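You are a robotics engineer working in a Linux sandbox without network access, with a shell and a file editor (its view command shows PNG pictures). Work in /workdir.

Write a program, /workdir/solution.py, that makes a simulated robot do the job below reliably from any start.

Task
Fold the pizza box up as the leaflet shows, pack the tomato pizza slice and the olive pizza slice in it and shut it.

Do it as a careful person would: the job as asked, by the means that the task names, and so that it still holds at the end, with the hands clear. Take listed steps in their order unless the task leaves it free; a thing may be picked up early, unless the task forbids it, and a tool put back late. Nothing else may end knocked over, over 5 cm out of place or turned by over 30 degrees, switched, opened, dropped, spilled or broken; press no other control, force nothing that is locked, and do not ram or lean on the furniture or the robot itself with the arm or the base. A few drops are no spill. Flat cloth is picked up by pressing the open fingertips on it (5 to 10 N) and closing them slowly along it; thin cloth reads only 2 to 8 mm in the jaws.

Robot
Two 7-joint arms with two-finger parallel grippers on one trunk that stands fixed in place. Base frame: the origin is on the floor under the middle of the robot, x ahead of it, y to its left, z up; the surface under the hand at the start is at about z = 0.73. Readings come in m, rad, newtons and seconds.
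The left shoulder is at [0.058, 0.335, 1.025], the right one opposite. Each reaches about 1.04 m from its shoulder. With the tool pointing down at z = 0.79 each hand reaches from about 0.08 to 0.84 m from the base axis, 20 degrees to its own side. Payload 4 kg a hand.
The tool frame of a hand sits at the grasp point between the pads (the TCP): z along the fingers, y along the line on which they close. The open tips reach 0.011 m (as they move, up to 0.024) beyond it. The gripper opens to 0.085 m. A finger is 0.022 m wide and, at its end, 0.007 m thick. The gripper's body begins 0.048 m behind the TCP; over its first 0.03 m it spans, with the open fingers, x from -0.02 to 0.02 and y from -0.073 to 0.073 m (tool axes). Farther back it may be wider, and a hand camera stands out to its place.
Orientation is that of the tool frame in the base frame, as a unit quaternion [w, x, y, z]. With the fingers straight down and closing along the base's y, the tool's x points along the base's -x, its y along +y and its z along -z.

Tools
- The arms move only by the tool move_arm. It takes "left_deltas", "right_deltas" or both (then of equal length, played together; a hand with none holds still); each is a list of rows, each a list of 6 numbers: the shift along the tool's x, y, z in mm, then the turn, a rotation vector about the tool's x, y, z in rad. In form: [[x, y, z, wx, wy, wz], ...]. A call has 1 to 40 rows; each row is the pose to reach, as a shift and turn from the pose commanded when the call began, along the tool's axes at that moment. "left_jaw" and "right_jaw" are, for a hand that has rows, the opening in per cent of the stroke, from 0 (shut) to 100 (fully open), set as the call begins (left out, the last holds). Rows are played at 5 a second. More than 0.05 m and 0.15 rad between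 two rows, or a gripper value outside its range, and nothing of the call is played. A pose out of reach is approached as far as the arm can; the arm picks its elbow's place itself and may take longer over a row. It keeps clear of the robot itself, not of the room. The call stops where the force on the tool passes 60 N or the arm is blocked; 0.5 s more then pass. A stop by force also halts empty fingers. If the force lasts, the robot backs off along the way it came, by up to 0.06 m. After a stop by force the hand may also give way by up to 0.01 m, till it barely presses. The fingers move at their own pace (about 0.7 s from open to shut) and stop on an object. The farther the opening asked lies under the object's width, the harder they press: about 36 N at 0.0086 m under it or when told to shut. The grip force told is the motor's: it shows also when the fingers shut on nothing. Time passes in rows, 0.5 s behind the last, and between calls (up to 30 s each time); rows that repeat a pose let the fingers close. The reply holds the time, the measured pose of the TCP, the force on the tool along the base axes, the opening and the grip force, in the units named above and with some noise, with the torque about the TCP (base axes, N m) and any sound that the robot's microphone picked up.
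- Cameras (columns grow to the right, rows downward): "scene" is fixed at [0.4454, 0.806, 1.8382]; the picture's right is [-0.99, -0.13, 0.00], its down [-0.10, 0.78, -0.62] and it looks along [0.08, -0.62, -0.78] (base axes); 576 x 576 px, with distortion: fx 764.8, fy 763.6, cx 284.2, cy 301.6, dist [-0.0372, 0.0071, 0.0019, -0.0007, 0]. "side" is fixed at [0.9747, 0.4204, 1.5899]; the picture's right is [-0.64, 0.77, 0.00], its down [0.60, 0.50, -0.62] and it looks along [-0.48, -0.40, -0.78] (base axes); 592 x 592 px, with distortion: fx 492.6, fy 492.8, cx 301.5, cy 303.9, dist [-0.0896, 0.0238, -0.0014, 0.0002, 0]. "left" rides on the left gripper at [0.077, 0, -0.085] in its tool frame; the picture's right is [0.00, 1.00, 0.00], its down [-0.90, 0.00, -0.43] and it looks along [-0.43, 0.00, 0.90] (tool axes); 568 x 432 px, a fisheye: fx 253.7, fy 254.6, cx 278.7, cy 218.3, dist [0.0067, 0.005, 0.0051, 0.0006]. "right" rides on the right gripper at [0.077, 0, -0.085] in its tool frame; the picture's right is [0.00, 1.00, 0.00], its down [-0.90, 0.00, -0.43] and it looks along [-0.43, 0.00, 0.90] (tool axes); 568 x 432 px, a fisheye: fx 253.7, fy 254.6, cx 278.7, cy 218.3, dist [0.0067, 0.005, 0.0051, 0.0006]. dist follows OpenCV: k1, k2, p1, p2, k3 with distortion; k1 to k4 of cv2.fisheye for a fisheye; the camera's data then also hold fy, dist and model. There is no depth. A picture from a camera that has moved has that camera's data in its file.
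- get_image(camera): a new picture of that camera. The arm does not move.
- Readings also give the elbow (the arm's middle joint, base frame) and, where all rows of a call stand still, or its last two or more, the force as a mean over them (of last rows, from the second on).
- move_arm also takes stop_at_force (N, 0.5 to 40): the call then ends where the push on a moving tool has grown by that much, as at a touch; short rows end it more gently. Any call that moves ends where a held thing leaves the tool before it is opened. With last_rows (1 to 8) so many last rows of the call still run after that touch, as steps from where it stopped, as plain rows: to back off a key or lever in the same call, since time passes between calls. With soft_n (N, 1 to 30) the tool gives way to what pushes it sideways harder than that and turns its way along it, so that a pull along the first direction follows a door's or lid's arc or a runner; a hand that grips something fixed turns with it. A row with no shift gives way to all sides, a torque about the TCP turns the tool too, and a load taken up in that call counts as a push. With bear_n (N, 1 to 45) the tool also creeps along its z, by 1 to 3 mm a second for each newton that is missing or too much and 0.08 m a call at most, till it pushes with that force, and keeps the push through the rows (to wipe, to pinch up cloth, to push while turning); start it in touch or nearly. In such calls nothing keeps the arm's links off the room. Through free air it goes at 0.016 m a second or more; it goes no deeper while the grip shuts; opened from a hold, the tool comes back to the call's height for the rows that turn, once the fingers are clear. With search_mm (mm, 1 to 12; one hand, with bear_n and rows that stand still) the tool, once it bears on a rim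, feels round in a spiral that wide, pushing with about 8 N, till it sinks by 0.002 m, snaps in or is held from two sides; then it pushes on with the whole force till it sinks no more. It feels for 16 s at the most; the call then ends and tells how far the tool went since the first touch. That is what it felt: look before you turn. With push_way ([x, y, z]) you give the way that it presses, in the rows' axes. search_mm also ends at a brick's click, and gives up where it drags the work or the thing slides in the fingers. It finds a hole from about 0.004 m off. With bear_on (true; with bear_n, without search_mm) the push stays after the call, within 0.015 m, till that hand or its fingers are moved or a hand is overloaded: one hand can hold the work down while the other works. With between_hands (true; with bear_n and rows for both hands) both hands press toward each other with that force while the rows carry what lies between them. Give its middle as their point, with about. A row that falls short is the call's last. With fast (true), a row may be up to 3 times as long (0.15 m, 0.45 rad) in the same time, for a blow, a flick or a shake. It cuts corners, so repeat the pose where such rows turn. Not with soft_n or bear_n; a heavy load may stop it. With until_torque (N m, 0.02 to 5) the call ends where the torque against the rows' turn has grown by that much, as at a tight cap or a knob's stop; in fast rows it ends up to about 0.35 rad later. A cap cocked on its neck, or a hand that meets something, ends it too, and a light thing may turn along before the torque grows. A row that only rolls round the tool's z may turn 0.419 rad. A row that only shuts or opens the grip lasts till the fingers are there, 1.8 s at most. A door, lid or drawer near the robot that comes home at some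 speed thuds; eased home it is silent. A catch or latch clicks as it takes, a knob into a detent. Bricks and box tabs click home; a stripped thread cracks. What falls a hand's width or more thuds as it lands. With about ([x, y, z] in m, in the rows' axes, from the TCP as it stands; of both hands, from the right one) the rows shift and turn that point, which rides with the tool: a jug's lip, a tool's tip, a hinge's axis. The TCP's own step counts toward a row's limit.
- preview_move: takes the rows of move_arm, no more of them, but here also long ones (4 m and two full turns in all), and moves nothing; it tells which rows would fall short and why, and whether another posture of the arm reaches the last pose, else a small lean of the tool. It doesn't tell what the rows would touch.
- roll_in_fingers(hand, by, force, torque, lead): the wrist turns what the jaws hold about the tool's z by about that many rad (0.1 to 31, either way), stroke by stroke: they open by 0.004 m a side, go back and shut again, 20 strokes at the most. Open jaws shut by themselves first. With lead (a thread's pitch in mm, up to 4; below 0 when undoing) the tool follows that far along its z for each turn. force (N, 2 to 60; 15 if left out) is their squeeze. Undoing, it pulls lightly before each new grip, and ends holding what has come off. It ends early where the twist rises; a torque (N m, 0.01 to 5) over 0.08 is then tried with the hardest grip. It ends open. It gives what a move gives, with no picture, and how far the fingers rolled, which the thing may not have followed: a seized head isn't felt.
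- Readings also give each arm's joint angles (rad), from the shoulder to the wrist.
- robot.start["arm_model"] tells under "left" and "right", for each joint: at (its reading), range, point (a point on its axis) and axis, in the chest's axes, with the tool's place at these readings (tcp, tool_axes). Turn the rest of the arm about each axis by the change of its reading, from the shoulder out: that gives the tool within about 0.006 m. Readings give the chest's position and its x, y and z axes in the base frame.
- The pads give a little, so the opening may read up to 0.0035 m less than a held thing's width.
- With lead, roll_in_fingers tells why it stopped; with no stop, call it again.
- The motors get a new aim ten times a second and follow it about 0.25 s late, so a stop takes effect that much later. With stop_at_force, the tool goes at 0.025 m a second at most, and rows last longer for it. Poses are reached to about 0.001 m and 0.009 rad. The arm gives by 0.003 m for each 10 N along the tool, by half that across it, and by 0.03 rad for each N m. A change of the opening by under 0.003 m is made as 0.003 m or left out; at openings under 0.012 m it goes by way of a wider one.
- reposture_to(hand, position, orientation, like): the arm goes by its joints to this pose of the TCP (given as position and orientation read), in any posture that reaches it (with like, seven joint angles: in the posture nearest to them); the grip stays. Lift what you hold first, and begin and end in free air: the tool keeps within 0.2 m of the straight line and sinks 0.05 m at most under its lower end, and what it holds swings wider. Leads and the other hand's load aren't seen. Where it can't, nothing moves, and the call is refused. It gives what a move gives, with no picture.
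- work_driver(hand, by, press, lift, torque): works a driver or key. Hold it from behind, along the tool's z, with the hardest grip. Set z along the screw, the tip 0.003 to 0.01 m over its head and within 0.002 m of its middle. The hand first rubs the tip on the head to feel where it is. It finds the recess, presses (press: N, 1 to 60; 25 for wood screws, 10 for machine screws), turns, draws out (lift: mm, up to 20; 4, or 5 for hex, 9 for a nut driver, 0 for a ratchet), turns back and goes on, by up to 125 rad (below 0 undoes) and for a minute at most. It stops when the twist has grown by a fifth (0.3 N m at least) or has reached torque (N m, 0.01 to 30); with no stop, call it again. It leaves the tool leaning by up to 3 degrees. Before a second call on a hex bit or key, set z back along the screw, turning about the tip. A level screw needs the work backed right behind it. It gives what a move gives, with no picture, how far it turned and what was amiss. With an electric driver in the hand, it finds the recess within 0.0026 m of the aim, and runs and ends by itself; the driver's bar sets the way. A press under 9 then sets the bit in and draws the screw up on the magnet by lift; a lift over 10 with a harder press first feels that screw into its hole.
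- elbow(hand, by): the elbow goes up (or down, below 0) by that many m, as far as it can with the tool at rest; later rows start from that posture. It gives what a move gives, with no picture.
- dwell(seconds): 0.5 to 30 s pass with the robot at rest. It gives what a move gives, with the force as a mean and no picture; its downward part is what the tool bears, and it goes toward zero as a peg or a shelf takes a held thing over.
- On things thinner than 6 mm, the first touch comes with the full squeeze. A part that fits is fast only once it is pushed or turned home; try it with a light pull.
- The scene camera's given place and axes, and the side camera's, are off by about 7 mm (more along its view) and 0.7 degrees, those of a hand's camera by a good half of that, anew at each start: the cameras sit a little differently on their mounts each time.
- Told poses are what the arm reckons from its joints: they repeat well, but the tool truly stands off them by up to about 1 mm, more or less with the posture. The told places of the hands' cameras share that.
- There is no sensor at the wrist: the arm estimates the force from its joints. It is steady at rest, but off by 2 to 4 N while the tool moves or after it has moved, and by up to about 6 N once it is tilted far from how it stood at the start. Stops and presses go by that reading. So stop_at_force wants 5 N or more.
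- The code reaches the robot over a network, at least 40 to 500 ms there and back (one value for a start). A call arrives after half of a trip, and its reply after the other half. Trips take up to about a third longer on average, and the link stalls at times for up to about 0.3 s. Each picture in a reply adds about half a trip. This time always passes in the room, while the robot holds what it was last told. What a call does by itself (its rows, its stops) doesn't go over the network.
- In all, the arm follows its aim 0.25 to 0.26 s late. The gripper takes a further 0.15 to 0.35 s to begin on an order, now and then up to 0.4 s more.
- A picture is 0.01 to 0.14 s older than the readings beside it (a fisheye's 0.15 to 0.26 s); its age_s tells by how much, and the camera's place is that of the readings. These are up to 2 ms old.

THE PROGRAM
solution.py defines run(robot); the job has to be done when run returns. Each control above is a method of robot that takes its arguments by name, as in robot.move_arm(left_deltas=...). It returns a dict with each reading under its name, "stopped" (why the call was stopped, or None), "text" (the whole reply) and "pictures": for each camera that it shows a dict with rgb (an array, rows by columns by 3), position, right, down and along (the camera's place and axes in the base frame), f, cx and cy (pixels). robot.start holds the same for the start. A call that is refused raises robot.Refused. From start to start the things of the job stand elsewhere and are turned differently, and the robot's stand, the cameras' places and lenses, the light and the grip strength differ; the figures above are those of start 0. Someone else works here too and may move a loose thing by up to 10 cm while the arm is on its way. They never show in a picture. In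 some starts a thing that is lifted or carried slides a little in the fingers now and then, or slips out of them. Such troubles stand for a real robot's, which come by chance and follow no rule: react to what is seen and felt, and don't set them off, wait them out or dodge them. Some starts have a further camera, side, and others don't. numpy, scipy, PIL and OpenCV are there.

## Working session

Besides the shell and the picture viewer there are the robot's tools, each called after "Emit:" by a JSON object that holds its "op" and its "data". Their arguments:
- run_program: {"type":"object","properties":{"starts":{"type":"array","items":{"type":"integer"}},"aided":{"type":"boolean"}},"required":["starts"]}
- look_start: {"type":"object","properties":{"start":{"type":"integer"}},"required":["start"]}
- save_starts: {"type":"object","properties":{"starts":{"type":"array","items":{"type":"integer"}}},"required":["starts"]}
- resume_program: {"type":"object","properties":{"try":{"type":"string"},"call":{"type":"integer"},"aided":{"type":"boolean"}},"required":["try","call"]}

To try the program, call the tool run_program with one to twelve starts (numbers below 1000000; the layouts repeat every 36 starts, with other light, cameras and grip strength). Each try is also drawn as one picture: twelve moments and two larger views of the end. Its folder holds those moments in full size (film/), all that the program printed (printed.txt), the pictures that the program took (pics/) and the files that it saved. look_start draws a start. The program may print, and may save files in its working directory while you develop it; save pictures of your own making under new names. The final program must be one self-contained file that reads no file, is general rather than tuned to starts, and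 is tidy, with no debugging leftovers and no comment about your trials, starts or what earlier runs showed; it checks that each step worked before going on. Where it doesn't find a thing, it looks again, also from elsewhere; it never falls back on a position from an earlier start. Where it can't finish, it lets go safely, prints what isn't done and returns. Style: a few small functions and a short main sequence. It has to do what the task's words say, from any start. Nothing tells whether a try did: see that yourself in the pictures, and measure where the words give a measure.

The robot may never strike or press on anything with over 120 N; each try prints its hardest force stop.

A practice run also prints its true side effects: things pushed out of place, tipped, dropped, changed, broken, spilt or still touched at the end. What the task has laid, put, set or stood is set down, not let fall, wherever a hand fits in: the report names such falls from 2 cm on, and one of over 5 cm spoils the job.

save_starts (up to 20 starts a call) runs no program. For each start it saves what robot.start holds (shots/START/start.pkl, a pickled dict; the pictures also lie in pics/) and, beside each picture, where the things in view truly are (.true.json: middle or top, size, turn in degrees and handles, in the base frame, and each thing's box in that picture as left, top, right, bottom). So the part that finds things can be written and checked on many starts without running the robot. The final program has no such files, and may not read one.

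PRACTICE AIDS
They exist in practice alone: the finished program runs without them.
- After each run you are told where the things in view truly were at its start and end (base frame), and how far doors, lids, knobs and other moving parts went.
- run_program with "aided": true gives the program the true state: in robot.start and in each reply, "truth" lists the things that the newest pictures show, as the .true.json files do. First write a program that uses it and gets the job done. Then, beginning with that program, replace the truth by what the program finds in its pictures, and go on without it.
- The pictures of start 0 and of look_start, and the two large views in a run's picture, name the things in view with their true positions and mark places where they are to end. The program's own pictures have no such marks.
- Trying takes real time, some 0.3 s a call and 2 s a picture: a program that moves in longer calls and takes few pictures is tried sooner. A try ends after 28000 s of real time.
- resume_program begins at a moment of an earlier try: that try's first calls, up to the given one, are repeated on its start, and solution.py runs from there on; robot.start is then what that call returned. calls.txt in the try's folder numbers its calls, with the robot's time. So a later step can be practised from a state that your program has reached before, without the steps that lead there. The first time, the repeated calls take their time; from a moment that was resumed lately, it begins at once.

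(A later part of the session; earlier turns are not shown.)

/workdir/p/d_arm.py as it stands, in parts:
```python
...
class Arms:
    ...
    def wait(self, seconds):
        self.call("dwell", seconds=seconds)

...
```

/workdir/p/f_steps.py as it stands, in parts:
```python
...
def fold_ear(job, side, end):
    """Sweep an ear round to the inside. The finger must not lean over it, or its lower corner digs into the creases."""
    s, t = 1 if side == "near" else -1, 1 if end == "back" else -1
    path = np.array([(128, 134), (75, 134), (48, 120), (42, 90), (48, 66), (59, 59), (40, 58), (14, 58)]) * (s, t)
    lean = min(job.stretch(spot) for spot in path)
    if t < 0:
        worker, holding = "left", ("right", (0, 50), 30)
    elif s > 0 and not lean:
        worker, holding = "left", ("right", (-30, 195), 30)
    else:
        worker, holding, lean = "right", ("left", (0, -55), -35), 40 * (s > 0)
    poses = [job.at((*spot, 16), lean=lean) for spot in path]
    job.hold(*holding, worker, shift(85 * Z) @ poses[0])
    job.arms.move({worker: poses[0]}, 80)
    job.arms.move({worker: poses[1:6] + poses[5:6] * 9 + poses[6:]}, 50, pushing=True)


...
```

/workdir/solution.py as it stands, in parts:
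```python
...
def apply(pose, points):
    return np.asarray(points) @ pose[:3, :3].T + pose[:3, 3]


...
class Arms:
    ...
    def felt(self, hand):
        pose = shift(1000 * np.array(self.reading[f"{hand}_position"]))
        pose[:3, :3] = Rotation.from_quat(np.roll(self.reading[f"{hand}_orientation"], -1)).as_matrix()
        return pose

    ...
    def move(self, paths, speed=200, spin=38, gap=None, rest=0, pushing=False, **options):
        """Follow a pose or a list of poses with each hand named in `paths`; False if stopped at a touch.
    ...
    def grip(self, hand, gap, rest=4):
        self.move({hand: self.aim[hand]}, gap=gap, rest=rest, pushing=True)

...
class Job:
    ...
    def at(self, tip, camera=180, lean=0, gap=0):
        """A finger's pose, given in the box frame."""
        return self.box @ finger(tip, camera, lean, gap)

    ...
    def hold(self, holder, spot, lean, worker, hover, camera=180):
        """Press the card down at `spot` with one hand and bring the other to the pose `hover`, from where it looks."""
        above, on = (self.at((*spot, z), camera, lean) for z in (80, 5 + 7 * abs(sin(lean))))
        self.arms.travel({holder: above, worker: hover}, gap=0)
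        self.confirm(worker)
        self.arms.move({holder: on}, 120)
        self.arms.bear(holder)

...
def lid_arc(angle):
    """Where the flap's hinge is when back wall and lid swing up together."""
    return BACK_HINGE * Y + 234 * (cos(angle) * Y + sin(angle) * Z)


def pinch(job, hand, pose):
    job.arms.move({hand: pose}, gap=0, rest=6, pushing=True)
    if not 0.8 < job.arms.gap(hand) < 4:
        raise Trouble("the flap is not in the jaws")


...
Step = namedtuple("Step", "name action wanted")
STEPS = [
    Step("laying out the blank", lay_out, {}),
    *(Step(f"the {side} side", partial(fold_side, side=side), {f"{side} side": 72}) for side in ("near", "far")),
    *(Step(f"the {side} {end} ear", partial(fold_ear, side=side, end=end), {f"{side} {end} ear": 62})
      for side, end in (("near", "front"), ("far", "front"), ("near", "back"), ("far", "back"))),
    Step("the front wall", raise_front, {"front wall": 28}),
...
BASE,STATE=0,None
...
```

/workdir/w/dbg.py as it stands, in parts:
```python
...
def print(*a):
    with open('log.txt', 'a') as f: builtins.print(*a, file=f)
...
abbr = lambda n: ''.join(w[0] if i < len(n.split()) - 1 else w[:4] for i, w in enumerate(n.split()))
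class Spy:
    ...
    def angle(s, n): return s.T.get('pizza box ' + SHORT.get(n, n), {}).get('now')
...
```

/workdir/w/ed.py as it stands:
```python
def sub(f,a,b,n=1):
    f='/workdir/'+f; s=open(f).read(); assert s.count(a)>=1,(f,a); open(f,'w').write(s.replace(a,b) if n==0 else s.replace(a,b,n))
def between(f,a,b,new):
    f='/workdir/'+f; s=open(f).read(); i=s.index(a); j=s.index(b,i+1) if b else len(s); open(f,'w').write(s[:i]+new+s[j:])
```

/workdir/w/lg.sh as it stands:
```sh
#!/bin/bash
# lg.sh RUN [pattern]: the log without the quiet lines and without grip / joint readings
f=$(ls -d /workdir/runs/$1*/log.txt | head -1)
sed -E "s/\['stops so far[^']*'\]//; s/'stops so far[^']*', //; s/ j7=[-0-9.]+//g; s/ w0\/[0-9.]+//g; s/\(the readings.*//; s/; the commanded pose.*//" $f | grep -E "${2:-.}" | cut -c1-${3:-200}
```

View /workdir/runs/055_start55/film.png

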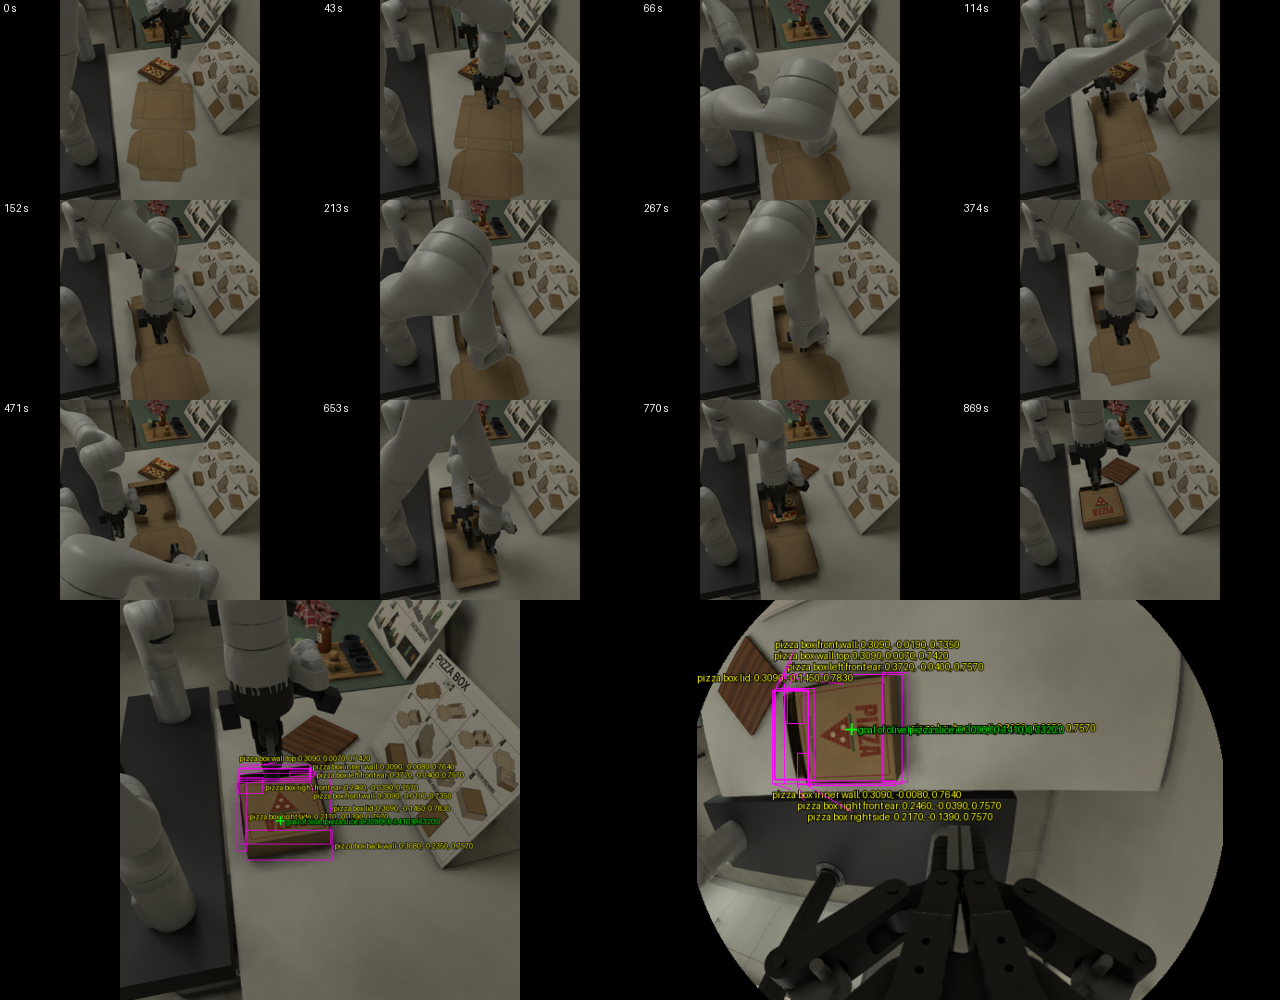

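```bash
cd /workdir; w/lg.sh 055_start55 | sed -n '/#STEP the inner wall/,/#STEP the near wing/p' | grep -v 'seat.go\|look\.'; echo; for s in 39 40 64 63 89; do echo == $s; w/lg.sh 055_start$s | sed -n '/#STEP the inner wall/,/#STEP the near wing/p' | grep -E 'lock_front.(bear|grip|wait|lift)|raise_back' | tail -14; done
```

```text
#STEP the inner wall call 127 t300
 128 t308 hold.travel l F[0, 0, 1] r F[-2, -1, 0]  
 130 t311 lock_front.hold r F[-3, 1, 1]  
 131 t313 hold.bear r F[-2, 1, 28]  
 132 t315 lock_front l F[1, 1, 2] w32/0.0  
 133 t319 lock_front l F[-2, 2, 2] w32/0.4 fwall=84 
 134 t322 lock_front l F[-1, 2, 3] w32/0.7 wtop=69 
 135 t324 lock_front l F[1, 0, 2] w32/0.7 fwall=87 wtop=82 
 136 t326 lock_front l F[0, 1, 2] w32/0.5 wtop=98 iwall=14 
 137 t327 lock_front l F[-1, 0, 4] w32/0.1 iwall=29 
 138 t329 lock_front l F[2, -2, 1] w32/0.7 fwall=89 iwall=42 
 139 t330 lock_front l F[-3, -2, 7] w32/0.0 iwall=50 
 140 t332 lock_front l F[0, -6, 2] w20/7.1 iwall=66 
 141 t335 lock_front l F[-3, 0, 0] w6/35.2 wtop=74 iwall=107 
 142 t336 lock_front.lift r F[-1, 0, 0]  
 143 t339 lock_front r F[-2, 0, 2]  
 144 t341 lock_front.bear r F[-5, -2, 44] wtop=77 iwall=103 
!145 t344 lock_front.grip l F[1, -1, 0] w8/0.7 wtop=97 iwall=83 ['heard: click, click']
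 146 t346 lock_front.wait l F[0, -1, 0] w8/0.3  
 147 t348 lock_front.lift r F[0, 1, 0]  
 148 t349 lock_front r F[-1, 2, 1]  
 149 t353 lock_front.grip l F[0, 0, 1] w85/0.0  
 150 t354 lock_front l F[0, 0, 0] w85/0.1  
-154 see lr [ 357.9 -254.8  178. ] err [ 1.5 -0.6  0. ] 537 fwall 90/90 
#STEP the back wall call 154 t361
 155 t365 carry.travel l F[0, -1, 2] w40/0.1  
 156 t366 raise_back.carry l F[-1, -2, 1] w40/0.1  
 157 t369 raise_back.carry l F[-1, -2, 2] w6/34.9  
 158 t372 raise_back.carry l F[1, -1, 2] w6/35.1 box[358, -124, 731, 180, 0] 
 159 t374 carry.grip l F[0, -1, 2] w30/0.0  
-163 see lr [ 359.2 -125.   179.7] err [ 1.2 -0.4 -0.1] 504 
 164 t383 hold.travel l F[-2, 1, 2] r F[-2, 2, 1]  
 166 t385 fold_flap.hold l F[-1, 0, 1]  
 167 t387 hold.bear l F[-4, 6, 28]  
 170 t395 rise.go r F[-2, -12, 3] flap=25 
 173 t400 rise.go r F[-1, -10, 2] flap=33 
 174 t401 rise.go r F[-1, -3, 3] flap=54 
 175 t404 fold.go r F[1, -2, 2] flap=138 
 176 t415 fold.wait l F[-4, 5, 29]  
 177 t418 fold.go r F[-1, 0, 0] flap=82 
-181 see lr [ 360.  -124.6  179.7] err [ 1.   0.4 -0.3] 538 flap 78/81 
 182 t427 hold.travel l F[0, 2, 1] r F[-1, 2, 2]  
 184 t430 raise_back.hold l F[-1, -1, 3]  
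 185 t432 hold.bear l F[-3, 1, 27]  
 186 t434 raise_back r F[0, 0, 2] w56/0.0  
 187 t437 raise_back.pinch r F[0, 3, 2] w2/28.1 flap=90 
 188 t446 raise_back r F[-3, -1, -3] w2/28.4 wtop=82 iwall=55 bwall=72 lid=20 flap=-3 nbear=88 fbear=88 box[360, -127, 732, 180, 1] 
 189 t453 raise_back r F[-1, -3, 2] w2/28.8 wtop=96 iwall=52 bwall=0 lid=0 flap=91 nbear=79 fbear=82 
 190 t456 raise_back.grip r F[-1, 0, 1] w85/0.0 lid=4 flap=36 
-194 see lr [ 359.5 -120.3  180.2] err [ 1.3  0.  -0.1] 298 fwall 90/51 wtop 90/58 iwall 90/55 flap 31/36 
#STEP the near wing call 194 t460

== 39
 137 t292 lock_front.bear r F[-8, -8, 44]  
!138 t295 lock_front.grip l F[3, 2, 0] w9/2.2 wtop=98 iwall=82 bwall=-4 box[404, -58, 739, 176, 5] ['heard: click, click']
 139 t297 lock_front.wait l F[3, 2, 0] w9/2.1  
 140 t298 lock_front.lift r F[0, 0, 8] bwall=-0 box[404, -58, 731, 176, 0] 
 142 t302 lock_front.grip l F[2, 0, 1] w85/0.0  
 149 t313 raise_back.carry l F[0, 0, 0] w40/0.0  
 150 t315 raise_back.carry l F[-1, -1, 0] w6/42.0  
 151 t317 raise_back.carry l F[2, -1, 1] w6/42.0 box[386, -9, 731, 180, 0] 
 177 t368 raise_back.hold l F[1, -2, 0]  
 179 t371 raise_back r F[-1, 0, 2] w57/0.0  
 180 t373 raise_back.pinch r F[-1, -2, 1] w2/35.8 flap=90 
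 181 t381 raise_back r F[-4, 0, -8] w2/34.4 wtop=90 iwall=89 bwall=79 lid=11 flap=-1 nbear=89 fbear=89 
 182 t387 raise_back r F[0, -4, 1] w2/35.3 bwall=0 lid=1 flap=89 nbear=81 fbear=82 
 183 t390 raise_back.grip r F[-2, 0, 0] w85/0.1 lid=4 flap=38 
== 40
 136 t327 lock_front.bear r F[-9, -7, 43] wtop=81 iwall=100 
!137 t330 lock_front.grip l F[-1, 2, 0] w9/1.0 wtop=98 iwall=83 bwall=-4 box[361, -105, 736, 174, 3] ['heard: click, click']
 138 t333 lock_front.wait l F[0, 2, 0] w9/1.6  
 139 t334 lock_front.lift r F[-1, 1, 5] bwall=-0 box[361, -105, 731, 174, 0] 
 141 t338 lock_front.grip l F[0, 1, 1] w85/0.0  
 148 t352 raise_back.carry l F[-1, 0, 1] w40/0.0  
 149 t355 raise_back.carry l F[-1, 0, 1] w6/29.5  
 150 t357 raise_back.carry l F[0, 0, 1] w6/29.9 box[359, -10, 731, 180, 0] 
 176 t416 raise_back.hold l F[-1, -1, 1]  
 178 t420 raise_back r F[-1, 1, 1] w56/0.0  
 179 t423 raise_back.pinch r F[-1, 4, 1] w2/23.1 flap=90 
 180 t431 raise_back r F[-2, 0, -3] w2/23.9 wtop=81 iwall=98 bwall=75 lid=17 flap=-2 nside=89 nbear=89 fbear=89 box[360, -13, 731, 180, 0] 
 181 t438 raise_back r F[0, 0, 1] w2/23.2 wtop=89 iwall=90 bwall=0 lid=-0 flap=90 nbear=81 fbear=80 
 182 t441 raise_back.grip r F[-1, -1, 0] w85/0.1 lid=4 flap=39 
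== 64
!135 t288 lock_front.bear r F[-3, -4, 44] wtop=89 iwall=92 ['heard: click, click']
 136 t291 lock_front.grip l F[-1, 1, 0] w8/1.4 wtop=98 iwall=82 bwall=-3 box[408, -311, 735, 178, 3] 
 137 t294 lock_front.wait l F[-1, 2, 0] w8/1.9  
 138 t295 lock_front.lift r F[1, 2, -2] bwall=-0 box[408, -311, 731, 178, 0] 
 140 t298 lock_front.grip l F[0, -1, 1] w85/0.0  
 147 t310 raise_back.carry l F[1, 0, 2] w40/0.0  
 148 t312 raise_back.carry l F[1, 0, 2] w6/26.4  
 149 t315 raise_back.carry l F[0, -1, 0] w6/27.1 box[390, -176, 731, 180, 0] 
 176 t366 raise_back.hold l F[2, 1, 2]  
 178 t370 raise_back r F[2, 0, 0] w56/0.1  
 179 t372 raise_back.pinch r F[2, 3, 1] w2/21.0 flap=90 
 180 t380 raise_back r F[2, 0, -4] w2/20.5 wtop=74 iwall=105 bwall=73 lid=20 flap=-2 nside=89 nbear=88 fbear=88 
 181 t386 raise_back r F[1, -2, 1] w2/20.1 bwall=0 lid=0 flap=90 nbear=81 fbear=79 
 182 t389 raise_back.grip r F[2, 3, 1] w85/0.1 lid=4 flap=37 
== 63
 176 t370 lock_front.grip l F[1, 3, -2] w9/4.0 wtop=98 iwall=82 bwall=-4 lid=-3 box[456, -77, 740, 176, 5] 
 177 t373 lock_front.wait l F[1, 3, 0] w9/3.9  
!178 t374 lock_front.lift r F[1, -1, 1] bwall=-0 lid=0 box[455, -78, 731, 175, 0] ['stopped in row 1 (left hand): the held thing left the tool
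 179 t375 lock_front.lift r F[3, 0, 0]  
 181 t380 lock_front.grip l F[1, -2, -1] w85/0.0  
 188 t395 raise_back.carry l F[2, -1, 2] w40/0.1  
 189 t397 raise_back.carry l F[0, -2, 1] w6/28.2  
 190 t399 raise_back.carry l F[0, -3, 2] w6/27.6 box[439, -12, 731, 180, 0] 
 216 t456 raise_back.hold l F[0, -1, 0]  
 218 t460 raise_back r F[1, 0, 0] w56/0.0  
 219 t463 raise_back.pinch r F[3, 0, 0] w2/21.5 flap=90 
 220 t471 raise_back r F[0, -1, -4] w2/21.6 wtop=79 iwall=100 bwall=74 lid=18 flap=-2 nside=89 nbear=88 fbear=88 
 221 t477 raise_back r F[2, -3, 1] w2/21.2 wtop=85 iwall=94 bwall=0 lid=-0 flap=90 nbear=80 fbear=80 
 222 t480 raise_back.grip r F[1, 0, 0] w85/0.0 lid=4 flap=38 
== 89
!136 t299 lock_front.bear r F[-7, -9, 42] wtop=88 iwall=92 ['heard: click, click']
 137 t301 lock_front.grip l F[0, 1, 0] w10/1.6 wtop=98 iwall=82 bwall=-4 lid=-3 box[509, -64, 738, 176, 5] 
 138 t304 lock_front.wait l F[0, 1, 0] w10/1.2  
 139 t305 lock_front.lift r F[1, 0, 12] bwall=-0 lid=0 box[509, -64, 731, 176, 0] 
 141 t309 lock_front.grip l F[0, -1, -1] w85/0.1  
 148 t322 raise_back.carry l F[1, -1, 0] w40/0.1  
 149 t324 raise_back.carry l F[1, -1, 0] w6/27.1 iwall=85 
 150 t325 raise_back.carry l F[1, -2, -1] w6/26.9 box[489, -11, 731, 180, 0] 
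 179 t383 raise_back.hold l F[-1, 0, 0]  
 181 t387 raise_back r F[1, -1, 0] w56/0.1  
 182 t390 raise_back.pinch r F[3, 1, 0] w2/21.4 flap=90 
 183 t398 raise_back r F[1, -2, -6] w2/20.6 wtop=88 iwall=92 bwall=78 lid=14 flap=-1 nbear=89 fbear=89 
 184 t404 raise_back r F[0, -3, 3] w2/20.6 bwall=0 lid=-0 flap=90 nbear=81 fbear=81 
 185 t407 raise_back.grip r F[1, -1, 0] w85/0.0 lid=4 flap=38 
```

```bash
cd /workdir; cat > w/mk.py <<'E'
"""mk.py [final] | [exp] [run:call[:steps] ...]: build solution.py"""
import sys,glob,pickle,re,numpy as np
src=''.join(open(f).read() for f in sorted(glob.glob('/workdir/p/*.py')))
a=sys.argv[1:]
if a!=['final']:
    states=[]; exp='exp' in a
    for rc in a:
        if rc=='exp': continue
        run,call,n=(rc+':99').split(':')[:3]; d=glob.glob(f'/workdir/runs/{run}*')[0]; log=open(d+'/log.txt').read()
        m=re.search(r'#STEP (.*) call %s t(\d+)'%call,log)
        if m: states.append((float(m[2]),int(call),m[1],int(n),pickle.load(open(f'{d}/state_{call}.pkl','rb'))))
        else:
            name=[x[0] for x in re.findall(r'#STEP (.*) call (\d+)',log) if int(x[1])<int(call)][-1]
            t=[float(x[1]) for x in re.findall(r'^[ !](\d+) t(\d+)',log,re.M) if int(x[0])<=int(call)][-1]
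            states.append((t,int(call),name,int(n),[r for r in pickle.load(open(d+'/sees.pkl','rb')) if r['n']>=int(call)][0]['before']))
    np.set_printoptions(precision=5,linewidth=10**6)
    src+='\nfrom numpy import array\nSTATES=%r\nBASE,STATE=0,None\n'%(states,)+open('/workdir/w/dbg.py').read()
    if exp: src+=open('/workdir/w/exp.py').read()
open('/workdir/solution.py','w').write(src); compile(src,'s','exec')
E
cat > w/exp.py <<'E'

def show(job, tag):
    s = job.robot; b = s.T['pizza box']; r = job.arms.reading
    print('   >', tag, {abbr(n): s.angle(n) for n in ('front wall', 'wall top', 'inner wall', 'back wall', 'lid', 'near side', 'far side', 'near back ear', 'near front ear')}, np.array(b['centre']) * 1000, b['tilt'], 'L', np.array(r['left_contact_force']), apply(np.linalg.inv(job.box), job.arms.felt('left')[:3, 3]), 'R', np.array(r['right_contact_force']))
def probe(job):
    arms = job.arms
    job.hold("left", (0, -5), -25, "right", job.at(lid_arc(0) + 100 * Z, gap=56)); show(job, 'hold')
    A = (0, 5, 10, 20, 30, 40, 50, 60, 70, 80, 88)
    swing = [job.at(lid_arc(a) + 10 * Z, gap=1.5) for a in A]
    arms.move({"right": swing[0]}, 100, gap=56)
    pinch(job, "right", swing[0]); show(job, 'pinch')
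    for a, p in list(zip(A, swing))[2:] + list(zip(A, swing))[-2::-2]:
        arms.move({"right": p}, 100, pushing=True); show(job, a)
    arms.grip("right", 85)
STEPS[:] = [Step('the back wall', probe, {})]
E
python3 w/mk.py exp 055_start55:181
```

```text
(no output)
```

Emit:
{"op": "resume_program", "data": {"try": "055_start55", "call": 181, "aided": true}}

```text
start 55: the program ran to its end; ended at 464 s after 21 calls; force stops 0; side effects: pizza box is still touched; pizza box roll is still touched; picture: runs/056_start55/film.png
truly, at the start (base frame, m): pizza box middle [0.417, -0.125, 0.731], turned 165.0 degrees; tomato pizza slice middle [0.478, 0.149, 0.751], turned -53.0 degrees; pizza box inside top [0.417, -0.126, 0.732], turned 165.0 degrees; olive pizza slice middle [0.412, 0.095, 0.752], turned -48.0 degrees; bottle pump middle [0.501, 0.47, 0.796], turned 0.0 degrees; serving board middle [0.445, 0.122, 0.737], turned -141.0 degrees; pizza box back wall middle [0.386, -0.242, 0.731], turned to 0.0 degrees (shut 90.0, open 0.0); pizza box left side middle [0.53, -0.156, 0.731], turned to -0.0 degrees (shut 90.0, open 0.0); pizza box left back ear middle [0.498, -0.271, 0.731], turned to 0.0 degrees (shut 90.0, open 0.0); palm brush middle [0.58, 0.475, 0.774], turned 90.0 degrees; pizza box leaflet middle [0.692, -0.134, 0.863], turned -86.0 degrees; pizza box right side middle [0.304, -0.094, 0.731], turned to 0.0 degrees (shut 90.0, open 0.0); pizza box right back ear middle [0.273, -0.21, 0.731], turned to 0.0 degrees (shut 90.0, open 0.0); pizza box inner wall middle [0.463, 0.046, 0.731], turned to 0.0 degrees (shut 90.0, open 0.0); pizza box front wall middle [0.449, -0.009, 0.731], turned to -0.1 degrees (shut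 90.0, open 0.0); pizza box wall top middle [0.456, 0.019, 0.731], turned to 0.0 degrees (shut 90.0, open 0.0)
truly, at the end (base frame, m): pizza box middle [0.36, -0.126, 0.731], turned 180.0 degrees; tomato pizza slice middle [0.478, 0.149, 0.75], turned -53.0 degrees; pizza box inside top [0.36, -0.127, 0.732], turned 180.0 degrees; olive pizza slice middle [0.412, 0.094, 0.75], turned -48.0 degrees; pizza box lid flap middle [0.358, -0.468, 0.775], turned to 38.7 degrees (shut 90.0, open 0.0); pizza box inner wall middle [0.36, -0.037, 0.757], turned to 88.2 degrees (shut 90.0, open 0.0); pizza box front wall middle [0.36, -0.031, 0.757], turned to 89.4 degrees (shut 90.0, open 0.0); pizza box wall top middle [0.36, -0.034, 0.783], turned to 91.0 degrees (shut 90.0, open 0.0); pizza box left side middle [0.451, -0.127, 0.757], turned to 89.3 degrees (shut 90.0, open 0.0); pizza box right side middle [0.268, -0.126, 0.757], turned to 89.3 degrees (shut 90.0, open 0.0); pizza box left front ear middle [0.422, -0.034, 0.757], turned to 89.6 degrees (shut 90.0, open 0.0); pizza box lid middle [0.359, -0.363, 0.745], turned to 8.5 degrees (shut 90.0, open 0.0); pizza box right front ear middle [0.298, -0.034, 0.757], turned to 89.6 degrees (shut 90.0, open 0.0); pizza box left back ear middle [0.423, -0.223, 0.757], turned to 81.8 degrees (shut 90.0, open 0.0); pizza box right back ear middle [0.295, -0.224, 0.757], turned to 78.5 degrees (shut 90.0, open 0.0); pizza box back wall middle [0.359, -0.247, 0.731], turned to 0.4 degrees (shut 90.0, open 0.0)
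truly, parts that move: pizza box back wall turns from 90 (shut) to 0 (open) degrees: 0 at the start, -1.7 to 75 on the way, 0.4 at the end; pizza box left side turns from 90 (shut) to 0 (open) degrees: -0 at the start, -0 to 150.1 on the way, 89.3 at the end; pizza box left back ear turns from 90 (shut) to 0 (open) degrees: 0 at the start, -27.7 to 88.7 on the way, 81.8 at the end; pizza box right side turns from 90 (shut) to 0 (open) degrees: 0 at the start, 0 to 150.1 on the way, 89.3 at the end; pizza box right back ear turns from 90 (shut) to 0 (open) degrees: 0 at the start, -27.7 to 88.7 on the way, 78.5 at the end; pizza box inner wall turns from 90 (shut) to 0 (open) degrees: 0 at the start, -0.1 to 106.8 on the way, 88.2 at the end; pizza box front wall turns from 90 (shut) to 0 (open) degrees: -0.1 at the start, -0.1 to 90.5 on the way, 89.4 at the end; pizza box wall top turns from 90 (shut) to 0 (open) degrees: 0 at the start, 0 to 100.6 on the way, 91 at the end
```

```bash
cd /workdir; grep '>' runs/056_start55/log.txt | sed "s/'//g" | cut -c1-260; python3 - <<'E'
import json
T=json.load(open([f for f in __import__('glob').glob('/workdir/shots/4/**/*.true.json',recursive=True)][0]))
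for t in (T['things'] if isinstance(T,dict) else T):
    if 'wall' in t['name'] or t['name'] in('pizza box',) or 'roll' in t['name'] or 'ear' in t['name']: print(t)
E
```

```text
   > hold {fwall: 90.5, wtop: 95.9, iwall: 83.8, bwall: 0.0, lid: -0.0, nside: 89.9, fside: 89.9, nbear: 78.3, nfear: 90.0} [ 359. -125.  731.] 0 L [-2.  -0.3 28.6] [  0.4 -15.3  24.6] R [-0.9  0.9  1.7]
   > pinch {fwall: 90.4, wtop: 95.9, iwall: 83.7, bwall: 0.0, lid: -0.0, nside: 89.9, fside: 89.9, nbear: 78.3, nfear: 90.0} [ 359. -125.  731.] 0 L [-2.  -0.4 28.8] [  0.3 -15.3  24.5] R [ 0.7 -1.3  1.7]
   > 10 {fwall: 90.4, wtop: 95.9, iwall: 83.7, bwall: 4.6, lid: 7.0, nside: 89.9, fside: 89.9, nbear: 78.3, nfear: 90.0} [ 359. -125.  731.] 0 L [-2.  -0.5 28.6] [  0.3 -15.3  24.5] R [ 0.1 -1.5 -0.4]
   > 20 {fwall: 90.4, wtop: 95.9, iwall: 83.7, bwall: 9.7, lid: 13.2, nside: 89.8, fside: 89.9, nbear: 78.3, nfear: 90.0} [ 359. -125.  731.] 0 L [-2.  -0.5 28.4] [  0.3 -15.3  24.5] R [ 1.6 -0.1 -0.3]
   > 30 {fwall: 90.4, wtop: 95.9, iwall: 83.7, bwall: 11.8, lid: 23.4, nside: 89.6, fside: 89.9, nbear: 78.6, nfear: 89.9} [ 359. -125.  731.] 0 L [-2.  -0.1 29. ] [  0.5 -15.2  24.5] R [-0.1  2.  -1.9]
   > 40 {fwall: 90.3, wtop: 95.4, iwall: 83.7, bwall: 13.8, lid: 32.2, nside: 89.5, fside: 89.8, nbear: 79.3, nfear: 89.8} [ 359. -125.  732.] 1 L [-1.9  0.9 29.9] [  0.4 -15.   25.3] R [-1.1  5.  -5.7]
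   > 50 {fwall: 90.0, wtop: 92.1, iwall: 87.1, bwall: 17.5, lid: 38.7, nside: 89.2, fside: 89.4, nbear: 80.4, nfear: 89.6} [ 358. -126.  733.] 2 L [-1.4  1.  30.9] [  0.6 -14.8  25.9] R [ 0.3  3.5 -6.2]
   > 60 {fwall: 89.8, wtop: 85.8, iwall: 93.4, bwall: 24.7, lid: 41.8, nside: 88.8, fside: 89.0, nbear: 82.2, nfear: 89.6} [ 359. -126.  735.] 2 L [-0.5  2.9 31.2] [  0.3 -14.2  26.8] R [  0.3   4.2 -10.4]
   > 70 {fwall: 89.4, wtop: 87.8, iwall: 91.4, bwall: 55.4, lid: 19.3, nside: 89.1, fside: 89.1, nbear: 87.4, nfear: 89.6} [ 359. -127.  731.] 0 L [-0.5 -3.7 28.3] [ -0.  -13.   24.4] R [-3.   1.3 -1.3]
   > 80 {fwall: 89.4, wtop: 88.9, iwall: 90.3, bwall: 66.4, lid: 17.7, nside: 89.1, fside: 89.1, nbear: 88.2, nfear: 89.6} [ 359. -127.  731.] 0 L [-0.9 -3.4 30. ] [ -0.1 -13.   24.4] R [-0.6  0.  -3.5]
   > 88 {fwall: 89.4, wtop: 89.3, iwall: 89.9, bwall: 75.0, lid: 17.0, nside: 89.2, fside: 89.2, nbear: 88.7, nfear: 89.6} [ 359. -127.  731.] 0 L [-1.  -2.3 30.9] [ -0.2 -13.   24.4] R [ 0.6 -1.7 -4.6]
   > 80 {fwall: 89.4, wtop: 89.7, iwall: 89.5, bwall: 68.3, lid: 15.6, nside: 89.2, fside: 89.2, nbear: 88.3, nfear: 89.6} [ 359. -127.  731.] 0 L [-1.1 -3.2 29.5] [ -0.2 -13.   24.3] R [-0.5  2.2 -2.3]
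   > 60 {fwall: 89.4, wtop: 90.2, iwall: 89.0, bwall: 44.8, lid: 20.3, nside: 89.2, fside: 89.2, nbear: 86.6, nfear: 89.6} [ 359. -127.  731.] 0 L [-1.5 -3.5 29.2] [ -0.2 -12.9  24.1] R [1.  1.8 0.2]
   > 40 {fwall: 89.4, wtop: 90.5, iwall: 88.7, bwall: 21.7, lid: 23.7, nside: 89.2, fside: 89.2, nbear: 82.7, nfear: 89.6} [ 359. -127.  731.] 0 L [-1.3 -3.7 29.1] [ -0.2 -13.   24.1] R [-2.5  2.2  1.1]
   > 20 {fwall: 89.4, wtop: 90.6, iwall: 88.6, bwall: 3.7, lid: 20.8, nside: 89.2, fside: 89.2, nbear: 78.6, nfear: 89.6} [ 359. -127.  731.] 0 L [-1.2 -3.3 29.4] [ -0.4 -13.1  24.1] R [-2.4  0.2  3.4]
   > 5 {fwall: 89.4, wtop: 90.8, iwall: 88.4, bwall: 0.0, lid: 6.2, nside: 89.2, fside: 89.2, nbear: 78.6, nfear: 89.6} [ 360. -126.  731.] 0 L [-0.9 -2.7 29.3] [ -0.4 -13.2  24.1] R [-2.  -5.1  4.3]
{'name': 'pizza box', 'centre': [0.367, -0.083, 0.731], 'size': [0.182, 0.189, 0.002], 'yaw': 180.0, 'tilt': 0, 'foot_top_z': [0.73, 0.732], 'box': [229, 281, 325, 372]}
{'name': 'pizza box left front ear', 'centre': [0.485, 0.038, 0.731], 'handles': [[0.475, 0.06, 0.731]], 'moves': 'turns', 'axis': [1.0, -0.01, 0.0], 'pivot': [0.486, 0.008, 0.731], 'now': -0.0, 'shut_open': [90.0, 0.0], 'box': [309, 258, 335, 282]}
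{'name': 'pizza box left back ear', 'centre': [0.483, -0.204, 0.731], 'handles': [[0.472, -0.225, 0.731]], 'moves': 'turns', 'axis': [-1.0, 0.01, 0.0], 'pivot': [0.484, -0.176, 0.731], 'now': 0.0, 'shut_open': [90.0, 0.0], 'box': [326, 357, 353, 386]}
{'name': 'pizza box front wall', 'centre': [0.368, 0.038, 0.731], 'moves': 'turns', 'axis': [1.0, -0.01, 0.0], 'pivot': [0.368, 0.012, 0.731], 'now': -0.0, 'shut_open': [90.0, 0.0], 'box': [227, 262, 312, 291]}
{'name': 'pizza box back wall', 'centre': [0.366, -0.204, 0.731], 'moves': 'turns', 'axis': [-1.0, 0.01, 0.0], 'pivot': [0.367, -0.178, 0.731], 'now': -0.0, 'shut_open': [90.0, 0.0], 'box': [234, 360, 330, 396]}
{'name': 'pizza box wall top', 'centre': [0.368, 0.066, 0.731], 'moves': 'turns', 'axis': [1.0, -0.01, 0.0], 'pivot': [0.368, 0.064, 0.731], 'now': -0.0, 'shut_open': [90.0, 0.0], 'box': [229, 261, 308, 270]}
{'name': 'pizza box inner wall', 'centre': [0.369, 0.094, 0.731], 'handles': [[0.369, 0.112, 0.731]], 'moves': 'turns', 'axis': [1.0, -0.01, 0.0], 'pivot': [0.369, 0.068, 0.731], 'now': -0.0, 'shut_open': [90.0, 0.0], 'box': [229, 243, 308, 269]}
```

```bash
cd /workdir; python3 - <<'E'
import sys; sys.path.insert(0,'w')
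from ed import *
f='p/f_steps.py'
sub(f,'(48, 66), (59, 59), (40, 58), (14, 58)]','(48, 66), (65, 56), (40, 58), (14, 58)]')
sub(f,'''    job.arms.move({worker: poses[1:6] + poses[5:6] * 9 + poses[6:]}, 50, pushing=True)
''','''    job.arms.move({worker: poses[1:6]}, 50, pushing=True)
    job.arms.wait(8)
    job.arms.move({worker: poses[6:]}, 50, pushing=True)
''')
E
grep -h '#STEP the near front ear' runs/055_start*/log.txt; python3 w/mk.py 055_start55:63:7 055_start39:$(grep -h '#STEP the near front ear' runs/055_start39/log.txt | awk '{print $7}'):7
```

```text
#STEP the near front ear call 56 t126
#STEP the near front ear call 55 t137
#STEP the near front ear call 63 t152
#STEP the near front ear call 94 t189
#STEP the near front ear call 54 t121
#STEP the near front ear call 55 t126
```

Emit:
{"op": "resume_program", "data": {"try": "055_start55", "call": 63, "aided": true}}

```text
start 55: the program ran to its end; ended at 497 s after 140 calls; force stops 0; side effects: none; picture: runs/057_start55/film.png
truly, at the start (base frame, m): pizza box middle [0.417, -0.125, 0.731], turned 165.0 degrees; tomato pizza slice middle [0.478, 0.149, 0.751], turned -53.0 degrees; pizza box inside top [0.417, -0.126, 0.732], turned 165.0 degrees; olive pizza slice middle [0.412, 0.095, 0.752], turned -48.0 degrees; bottle pump middle [0.501, 0.47, 0.796], turned 0.0 degrees; serving board middle [0.445, 0.122, 0.737], turned -141.0 degrees; pizza box back wall middle [0.386, -0.242, 0.731], turned to 0.0 degrees (shut 90.0, open 0.0); pizza box left side middle [0.53, -0.156, 0.731], turned to -0.0 degrees (shut 90.0, open 0.0); pizza box left back ear middle [0.498, -0.271, 0.731], turned to 0.0 degrees (shut 90.0, open 0.0); palm brush middle [0.58, 0.475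, 0.774], turned 90.0 degrees; pizza box leaflet middle [0.692, -0.134, 0.863], turned -86.0 degrees; pizza box right side middle [0.304, -0.094, 0.731], turned to 0.0 degrees (shut 90.0, open 0.0); pizza box right back ear middle [0.273, -0.21, 0.731], turned to 0.0 degrees (shut 90.0, open 0.0); pizza box inner wall middle [0.463, 0.046, 0.731], turned to 0.0 degrees (shut 90.0, open 0.0); pizza box front wall middle [0.449, -0.009, 0.731], turned to -0.1 degrees (shut 90.0, open 0.0); pizza box wall top middle [0.456, 0.019, 0.731], turned to 0.0 degrees (shut 90.0, open 0.0)
truly, at the end (base frame, m): pizza box middle [0.358, -0.124, 0.731], turned -180.0 degrees; tomato pizza slice middle [0.478, 0.149, 0.75], turned -53.0 degrees; pizza box inside top [0.358, -0.125, 0.732], turned -180.0 degrees; olive pizza slice middle [0.412, 0.094, 0.75], turned -48.0 degrees; pizza box wall top middle [0.358, -0.032, 0.783], turned to 95.7 degrees (shut 90.0, open 0.0); pizza box front wall middle [0.358, -0.029, 0.757], turned to 89.5 degrees (shut 90.0, open 0.0); pizza box inner wall middle [0.358, -0.035, 0.757], turned to 83.5 degrees (shut 90.0, open 0.0); pizza box right front ear middle [0.296, -0.032, 0.757], turned to 89.6 degrees (shut 90.0, open 0.0); pizza box left front ear middle [0.42, -0.032, 0.757], turned to 89.6 degrees (shut 90.0, open 0.0); pizza box lid middle [0.359, -0.362, 0.737], turned to -2.1 degrees (shut 90.0, open 0.0); pizza box right back ear middle [0.295, -0.216, 0.757], turned to 91.0 degrees (shut 90.0, open 0.0); pizza box right side middle [0.267, -0.125, 0.757], turned to 90.0 degrees (shut 90.0, open 0.0); pizza box right lid wing middle [0.251, -0.366, 0.737], turned to 0.3 degrees (shut 90.0, open 0.0); pizza box back wall middle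 [0.359, -0.245, 0.733], turned to 3.6 degrees (shut 90.0, open 0.0); pizza box left back ear middle [0.422, -0.214, 0.757], turned to 95.1 degrees (shut 90.0, open 0.0); pizza box lid flap middle [0.36, -0.469, 0.754], turned to 39.1 degrees (shut 90.0, open 0.0)
truly, parts that move: pizza box back wall turns from 90 (shut) to 0 (open) degrees: 0 at the start, -1.7 to 80.7 on the way, 3.6 at the end; pizza box left side turns from 90 (shut) to 0 (open) degrees: -0 at the start, -0 to 150.1 on the way, 90 at the end; pizza box left back ear turns from 90 (shut) to 0 (open) degrees: 0 at the start, -27.7 to 161.2 on the way, 95.1 at the end; pizza box right side turns from 90 (shut) to 0 (open) degrees: 0 at the start, 0 to 150.1 on the way, 90 at the end; pizza box right back ear turns from 90 (shut) to 0 (open) degrees: 0 at the start, -27.7 to 154 on the way, 91 at the end; pizza box inner wall turns from 90 (shut) to 0 (open) degrees: 0 at the start, -0.1 to 107.1 on the way, 83.5 at the end; pizza box front wall turns from 90 (shut) to 0 (open) degrees: -0.1 at the start, -0.1 to 90.6 on the way, 89.5 at the end; pizza box wall top turns from 90 (shut) to 0 (open) degrees: 0 at the start, 0 to 103.2 on the way, 95.7 at the end
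```

```bash
cd /workdir; w/lg.sh 057_start55 | grep -v 'seat.go\|look\.\|hold\.\|straighten' | cut -c1-170
```

```text
#STEP the near front ear call 63 t153
 66 t158 fold_ear.hold r F[-1, 0, 2]  
 68 t162 fold_ear l F[-2, -1, -1]  
 69 t166 fold_ear l F[1, 0, 2] nside=84 nfear=167 box[357, -253, 731, 177, 0] 
 70 t175 fold_ear.wait l F[1, -1, 2]  
 71 t177 fold_ear l F[-1, -3, -1] nfear=100 
-75 see lr [ 356.7 -253.5  176.9] err [ 1.1 -0.5  0.1] 379 nfear 99/99 
#STEP the far front ear call 75 t181
 78 t188 fold_ear.hold r F[-1, 0, 1]  
 80 t192 fold_ear l F[0, -2, 1]  
 81 t197 fold_ear l F[-1, 0, 2] fside=83 ffear=160 
 82 t205 fold_ear.wait l F[-2, 0, 2]  
 83 t208 fold_ear l F[1, 0, 2] ffear=95 
-87 see lr [ 357.5 -253.3  177.4] err [ 2.3 -0.3  0.5] 348 ffear 95/95 
#STEP the near back ear call 87 t211
 90 t218 fold_ear.hold l F[0, 0, 1]  
 92 t222 fold_ear r F[-2, 0, 2]  
 93 t228 fold_ear r F[0, 0, 2] nbear=153 
 94 t236 fold_ear.wait l F[-4, 7, 29]  
 95 t239 fold_ear r F[-3, 1, 0] nbear=91 
-99 see lr [ 357.  -253.8  176.9] err [ 1.  -0.4 -0.2] 396 nbear 91/91 
#STEP the far back ear call 99 t243
 102 t250 fold_ear.hold l F[-2, 0, 3]  
 104 t255 fold_ear r F[-3, 1, 2]  
 105 t260 fold_ear r F[-1, 1, 2] fbear=161 
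 106 t269 fold_ear.wait l F[-3, 7, 30] box[357, -256, 731, 177, 0] 
 107 t271 fold_ear r F[1, 0, 0] fbear=96 
-111 see lr [ 358.  -254.4  176.8] err [ 1.   0.4 -0.1] 412 fbear 94/95 
#STEP the front wall call 111 t274
 114 t281 raise_front.hold r F[-1, 0, 2]  
 122 t297 raise_front.travel l F[0, 0, 0]  
 125 t304 rise.go l F[1, 10, 0] wtop=10 iwall=11 
 129 t312 rise.go l F[0, 3, 0] fwall=23 wtop=32 iwall=15 
 130 t317 raise_front.go l F[-3, -3, 10] fwall=90 wtop=96 nfear=96 
 131 t326 raise_front.wait l F[-3, -3, 9]  
 132 t330 raise_front.go l F[-2, -1, 0] fwall=50 wtop=57 iwall=5 ffear=92 
-136 see lr [ 357.9 -256.2  176.8] err [ 0.9 -0.8 -0.2] 484 fwall 49/50 
#STEP the inner wall call 136 t336
 139 t346 lock_front.hold r F[-1, 0, 1]  
 141 t350 lock_front l F[0, 1, 0] w32/0.1  
 142 t354 lock_front l F[0, 4, 1] w32/0.2 fwall=84 
 143 t356 lock_front l F[-1, 2, 1] w32/0.2 wtop=70 
 144 t358 lock_front l F[1, 2, 1] w32/0.1 fwall=88 wtop=82 iwall=7 
 145 t360 lock_front l F[0, 0, 4] w32/0.1 wtop=99 iwall=12 
 146 t362 lock_front l F[0, -3, 5] w32/0.1 fwall=91 iwall=26 nfear=94 
 147 t363 lock_front l F[0, -2, 5] w32/1.1 wtop=103 iwall=37 
 148 t364 lock_front l F[-3, 1, 5] w32/0.2 iwall=47 
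 149 t367 lock_front l F[-3, 4, 4] w12/15.3 wtop=76 iwall=97 nfear=90 
 150 t370 lock_front l F[1, -1, 1] w6/34.9 wtop=73 iwall=107 
 151 t371 lock_front.lift r F[-1, 1, 1]  
 152 t374 lock_front r F[0, 0, 1]  
 153 t376 lock_front.bear r F[-5, -3, 44] wtop=76 iwall=104 
!154 t379 lock_front.grip l F[-2, 0, 2] w9/1.2 wtop=98 iwall=83 ['heard: click, click']
 155 t382 lock_front.wait l F[-2, 0, 2] w9/1.4  
 156 t383 lock_front.lift r F[-1, 1, 0]  
 157 t385 lock_front r F[-1, 0, 1]  
 158 t388 lock_front.grip l F[-2, -1, 2] w85/0.1  
 159 t389 lock_front l F[0, 1, 3] w85/0.0  
-163 see lr [ 358.7 -256.6  176.7] err [ 1.7 -0.4 -0.2] 501 fwall 90/90 
#STEP the back wall call 163 t396
 164 t400 carry.travel l F[-1, -2, 0] w40/0.1  
 165 t402 raise_back.carry l F[1, 0, 2] w40/0.0  
 166 t404 raise_back.carry l F[0, 0, 1] w6/34.6  
 167 t407 raise_back.carry l F[-1, -3, 0] w6/35.0 box[358, -124, 732, 180, 0] 
 168 t409 carry.grip l F[-1, -3, 0] w30/0.1  
-172 see lr [ 359.  -124.6  180.2] err [ 0.8 -0.2 -0.1] 481 
 175 t422 fold_flap.hold l F[-1, -1, 2]  
 179 t431 rise.go r F[-3, -12, 6] flap=29 
 182 t436 rise.go r F[-1, -9, 4] flap=38 
 183 t438 rise.go r F[-1, -3, 1] flap=57 
 184 t440 fold.go r F[0, 0, 3] flap=138 
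 185 t451 fold.wait l F[-4, 8, 29]  
 186 t454 fold.go r F[-2, 1, 0] flap=82 
-190 see lr [ 360.5 -125.   180.2] err [1.5 0.5 0. ] 531 flap 79/82 
 193 t467 raise_back.hold l F[-1, -1, 2]  
 195 t472 raise_back r F[-1, 2, 1] w56/0.1  
 196 t475 raise_back.pinch r F[0, 3, 1] w2/28.2 flap=90 
 197 t483 raise_back r F[0, 0, 1] w2/28.1 bwall=81 lid=9 flap=0 
 198 t490 raise_back r F[-2, 4, 2] w2/28.4 bwall=1 lid=-2 flap=90 
 199 t492 raise_back.grip r F[0, 1, 1] w85/0.0 flap=39 
-203 see lr [ 359.4 -123.3  180.2] err [ 1.1  1.  -0.2] 483 flap 31/39 
#END call 203 t496 {'fwall': 90, 'wtop': 96, 'iwall': 84, 'bwall': 4, 'lid': -2, 'flap': 39, 'nside': 90, 'nwing': 0, 'nbear': 91, 'nfear': 90, 'fside': 90, 'fwing': 0, '
```

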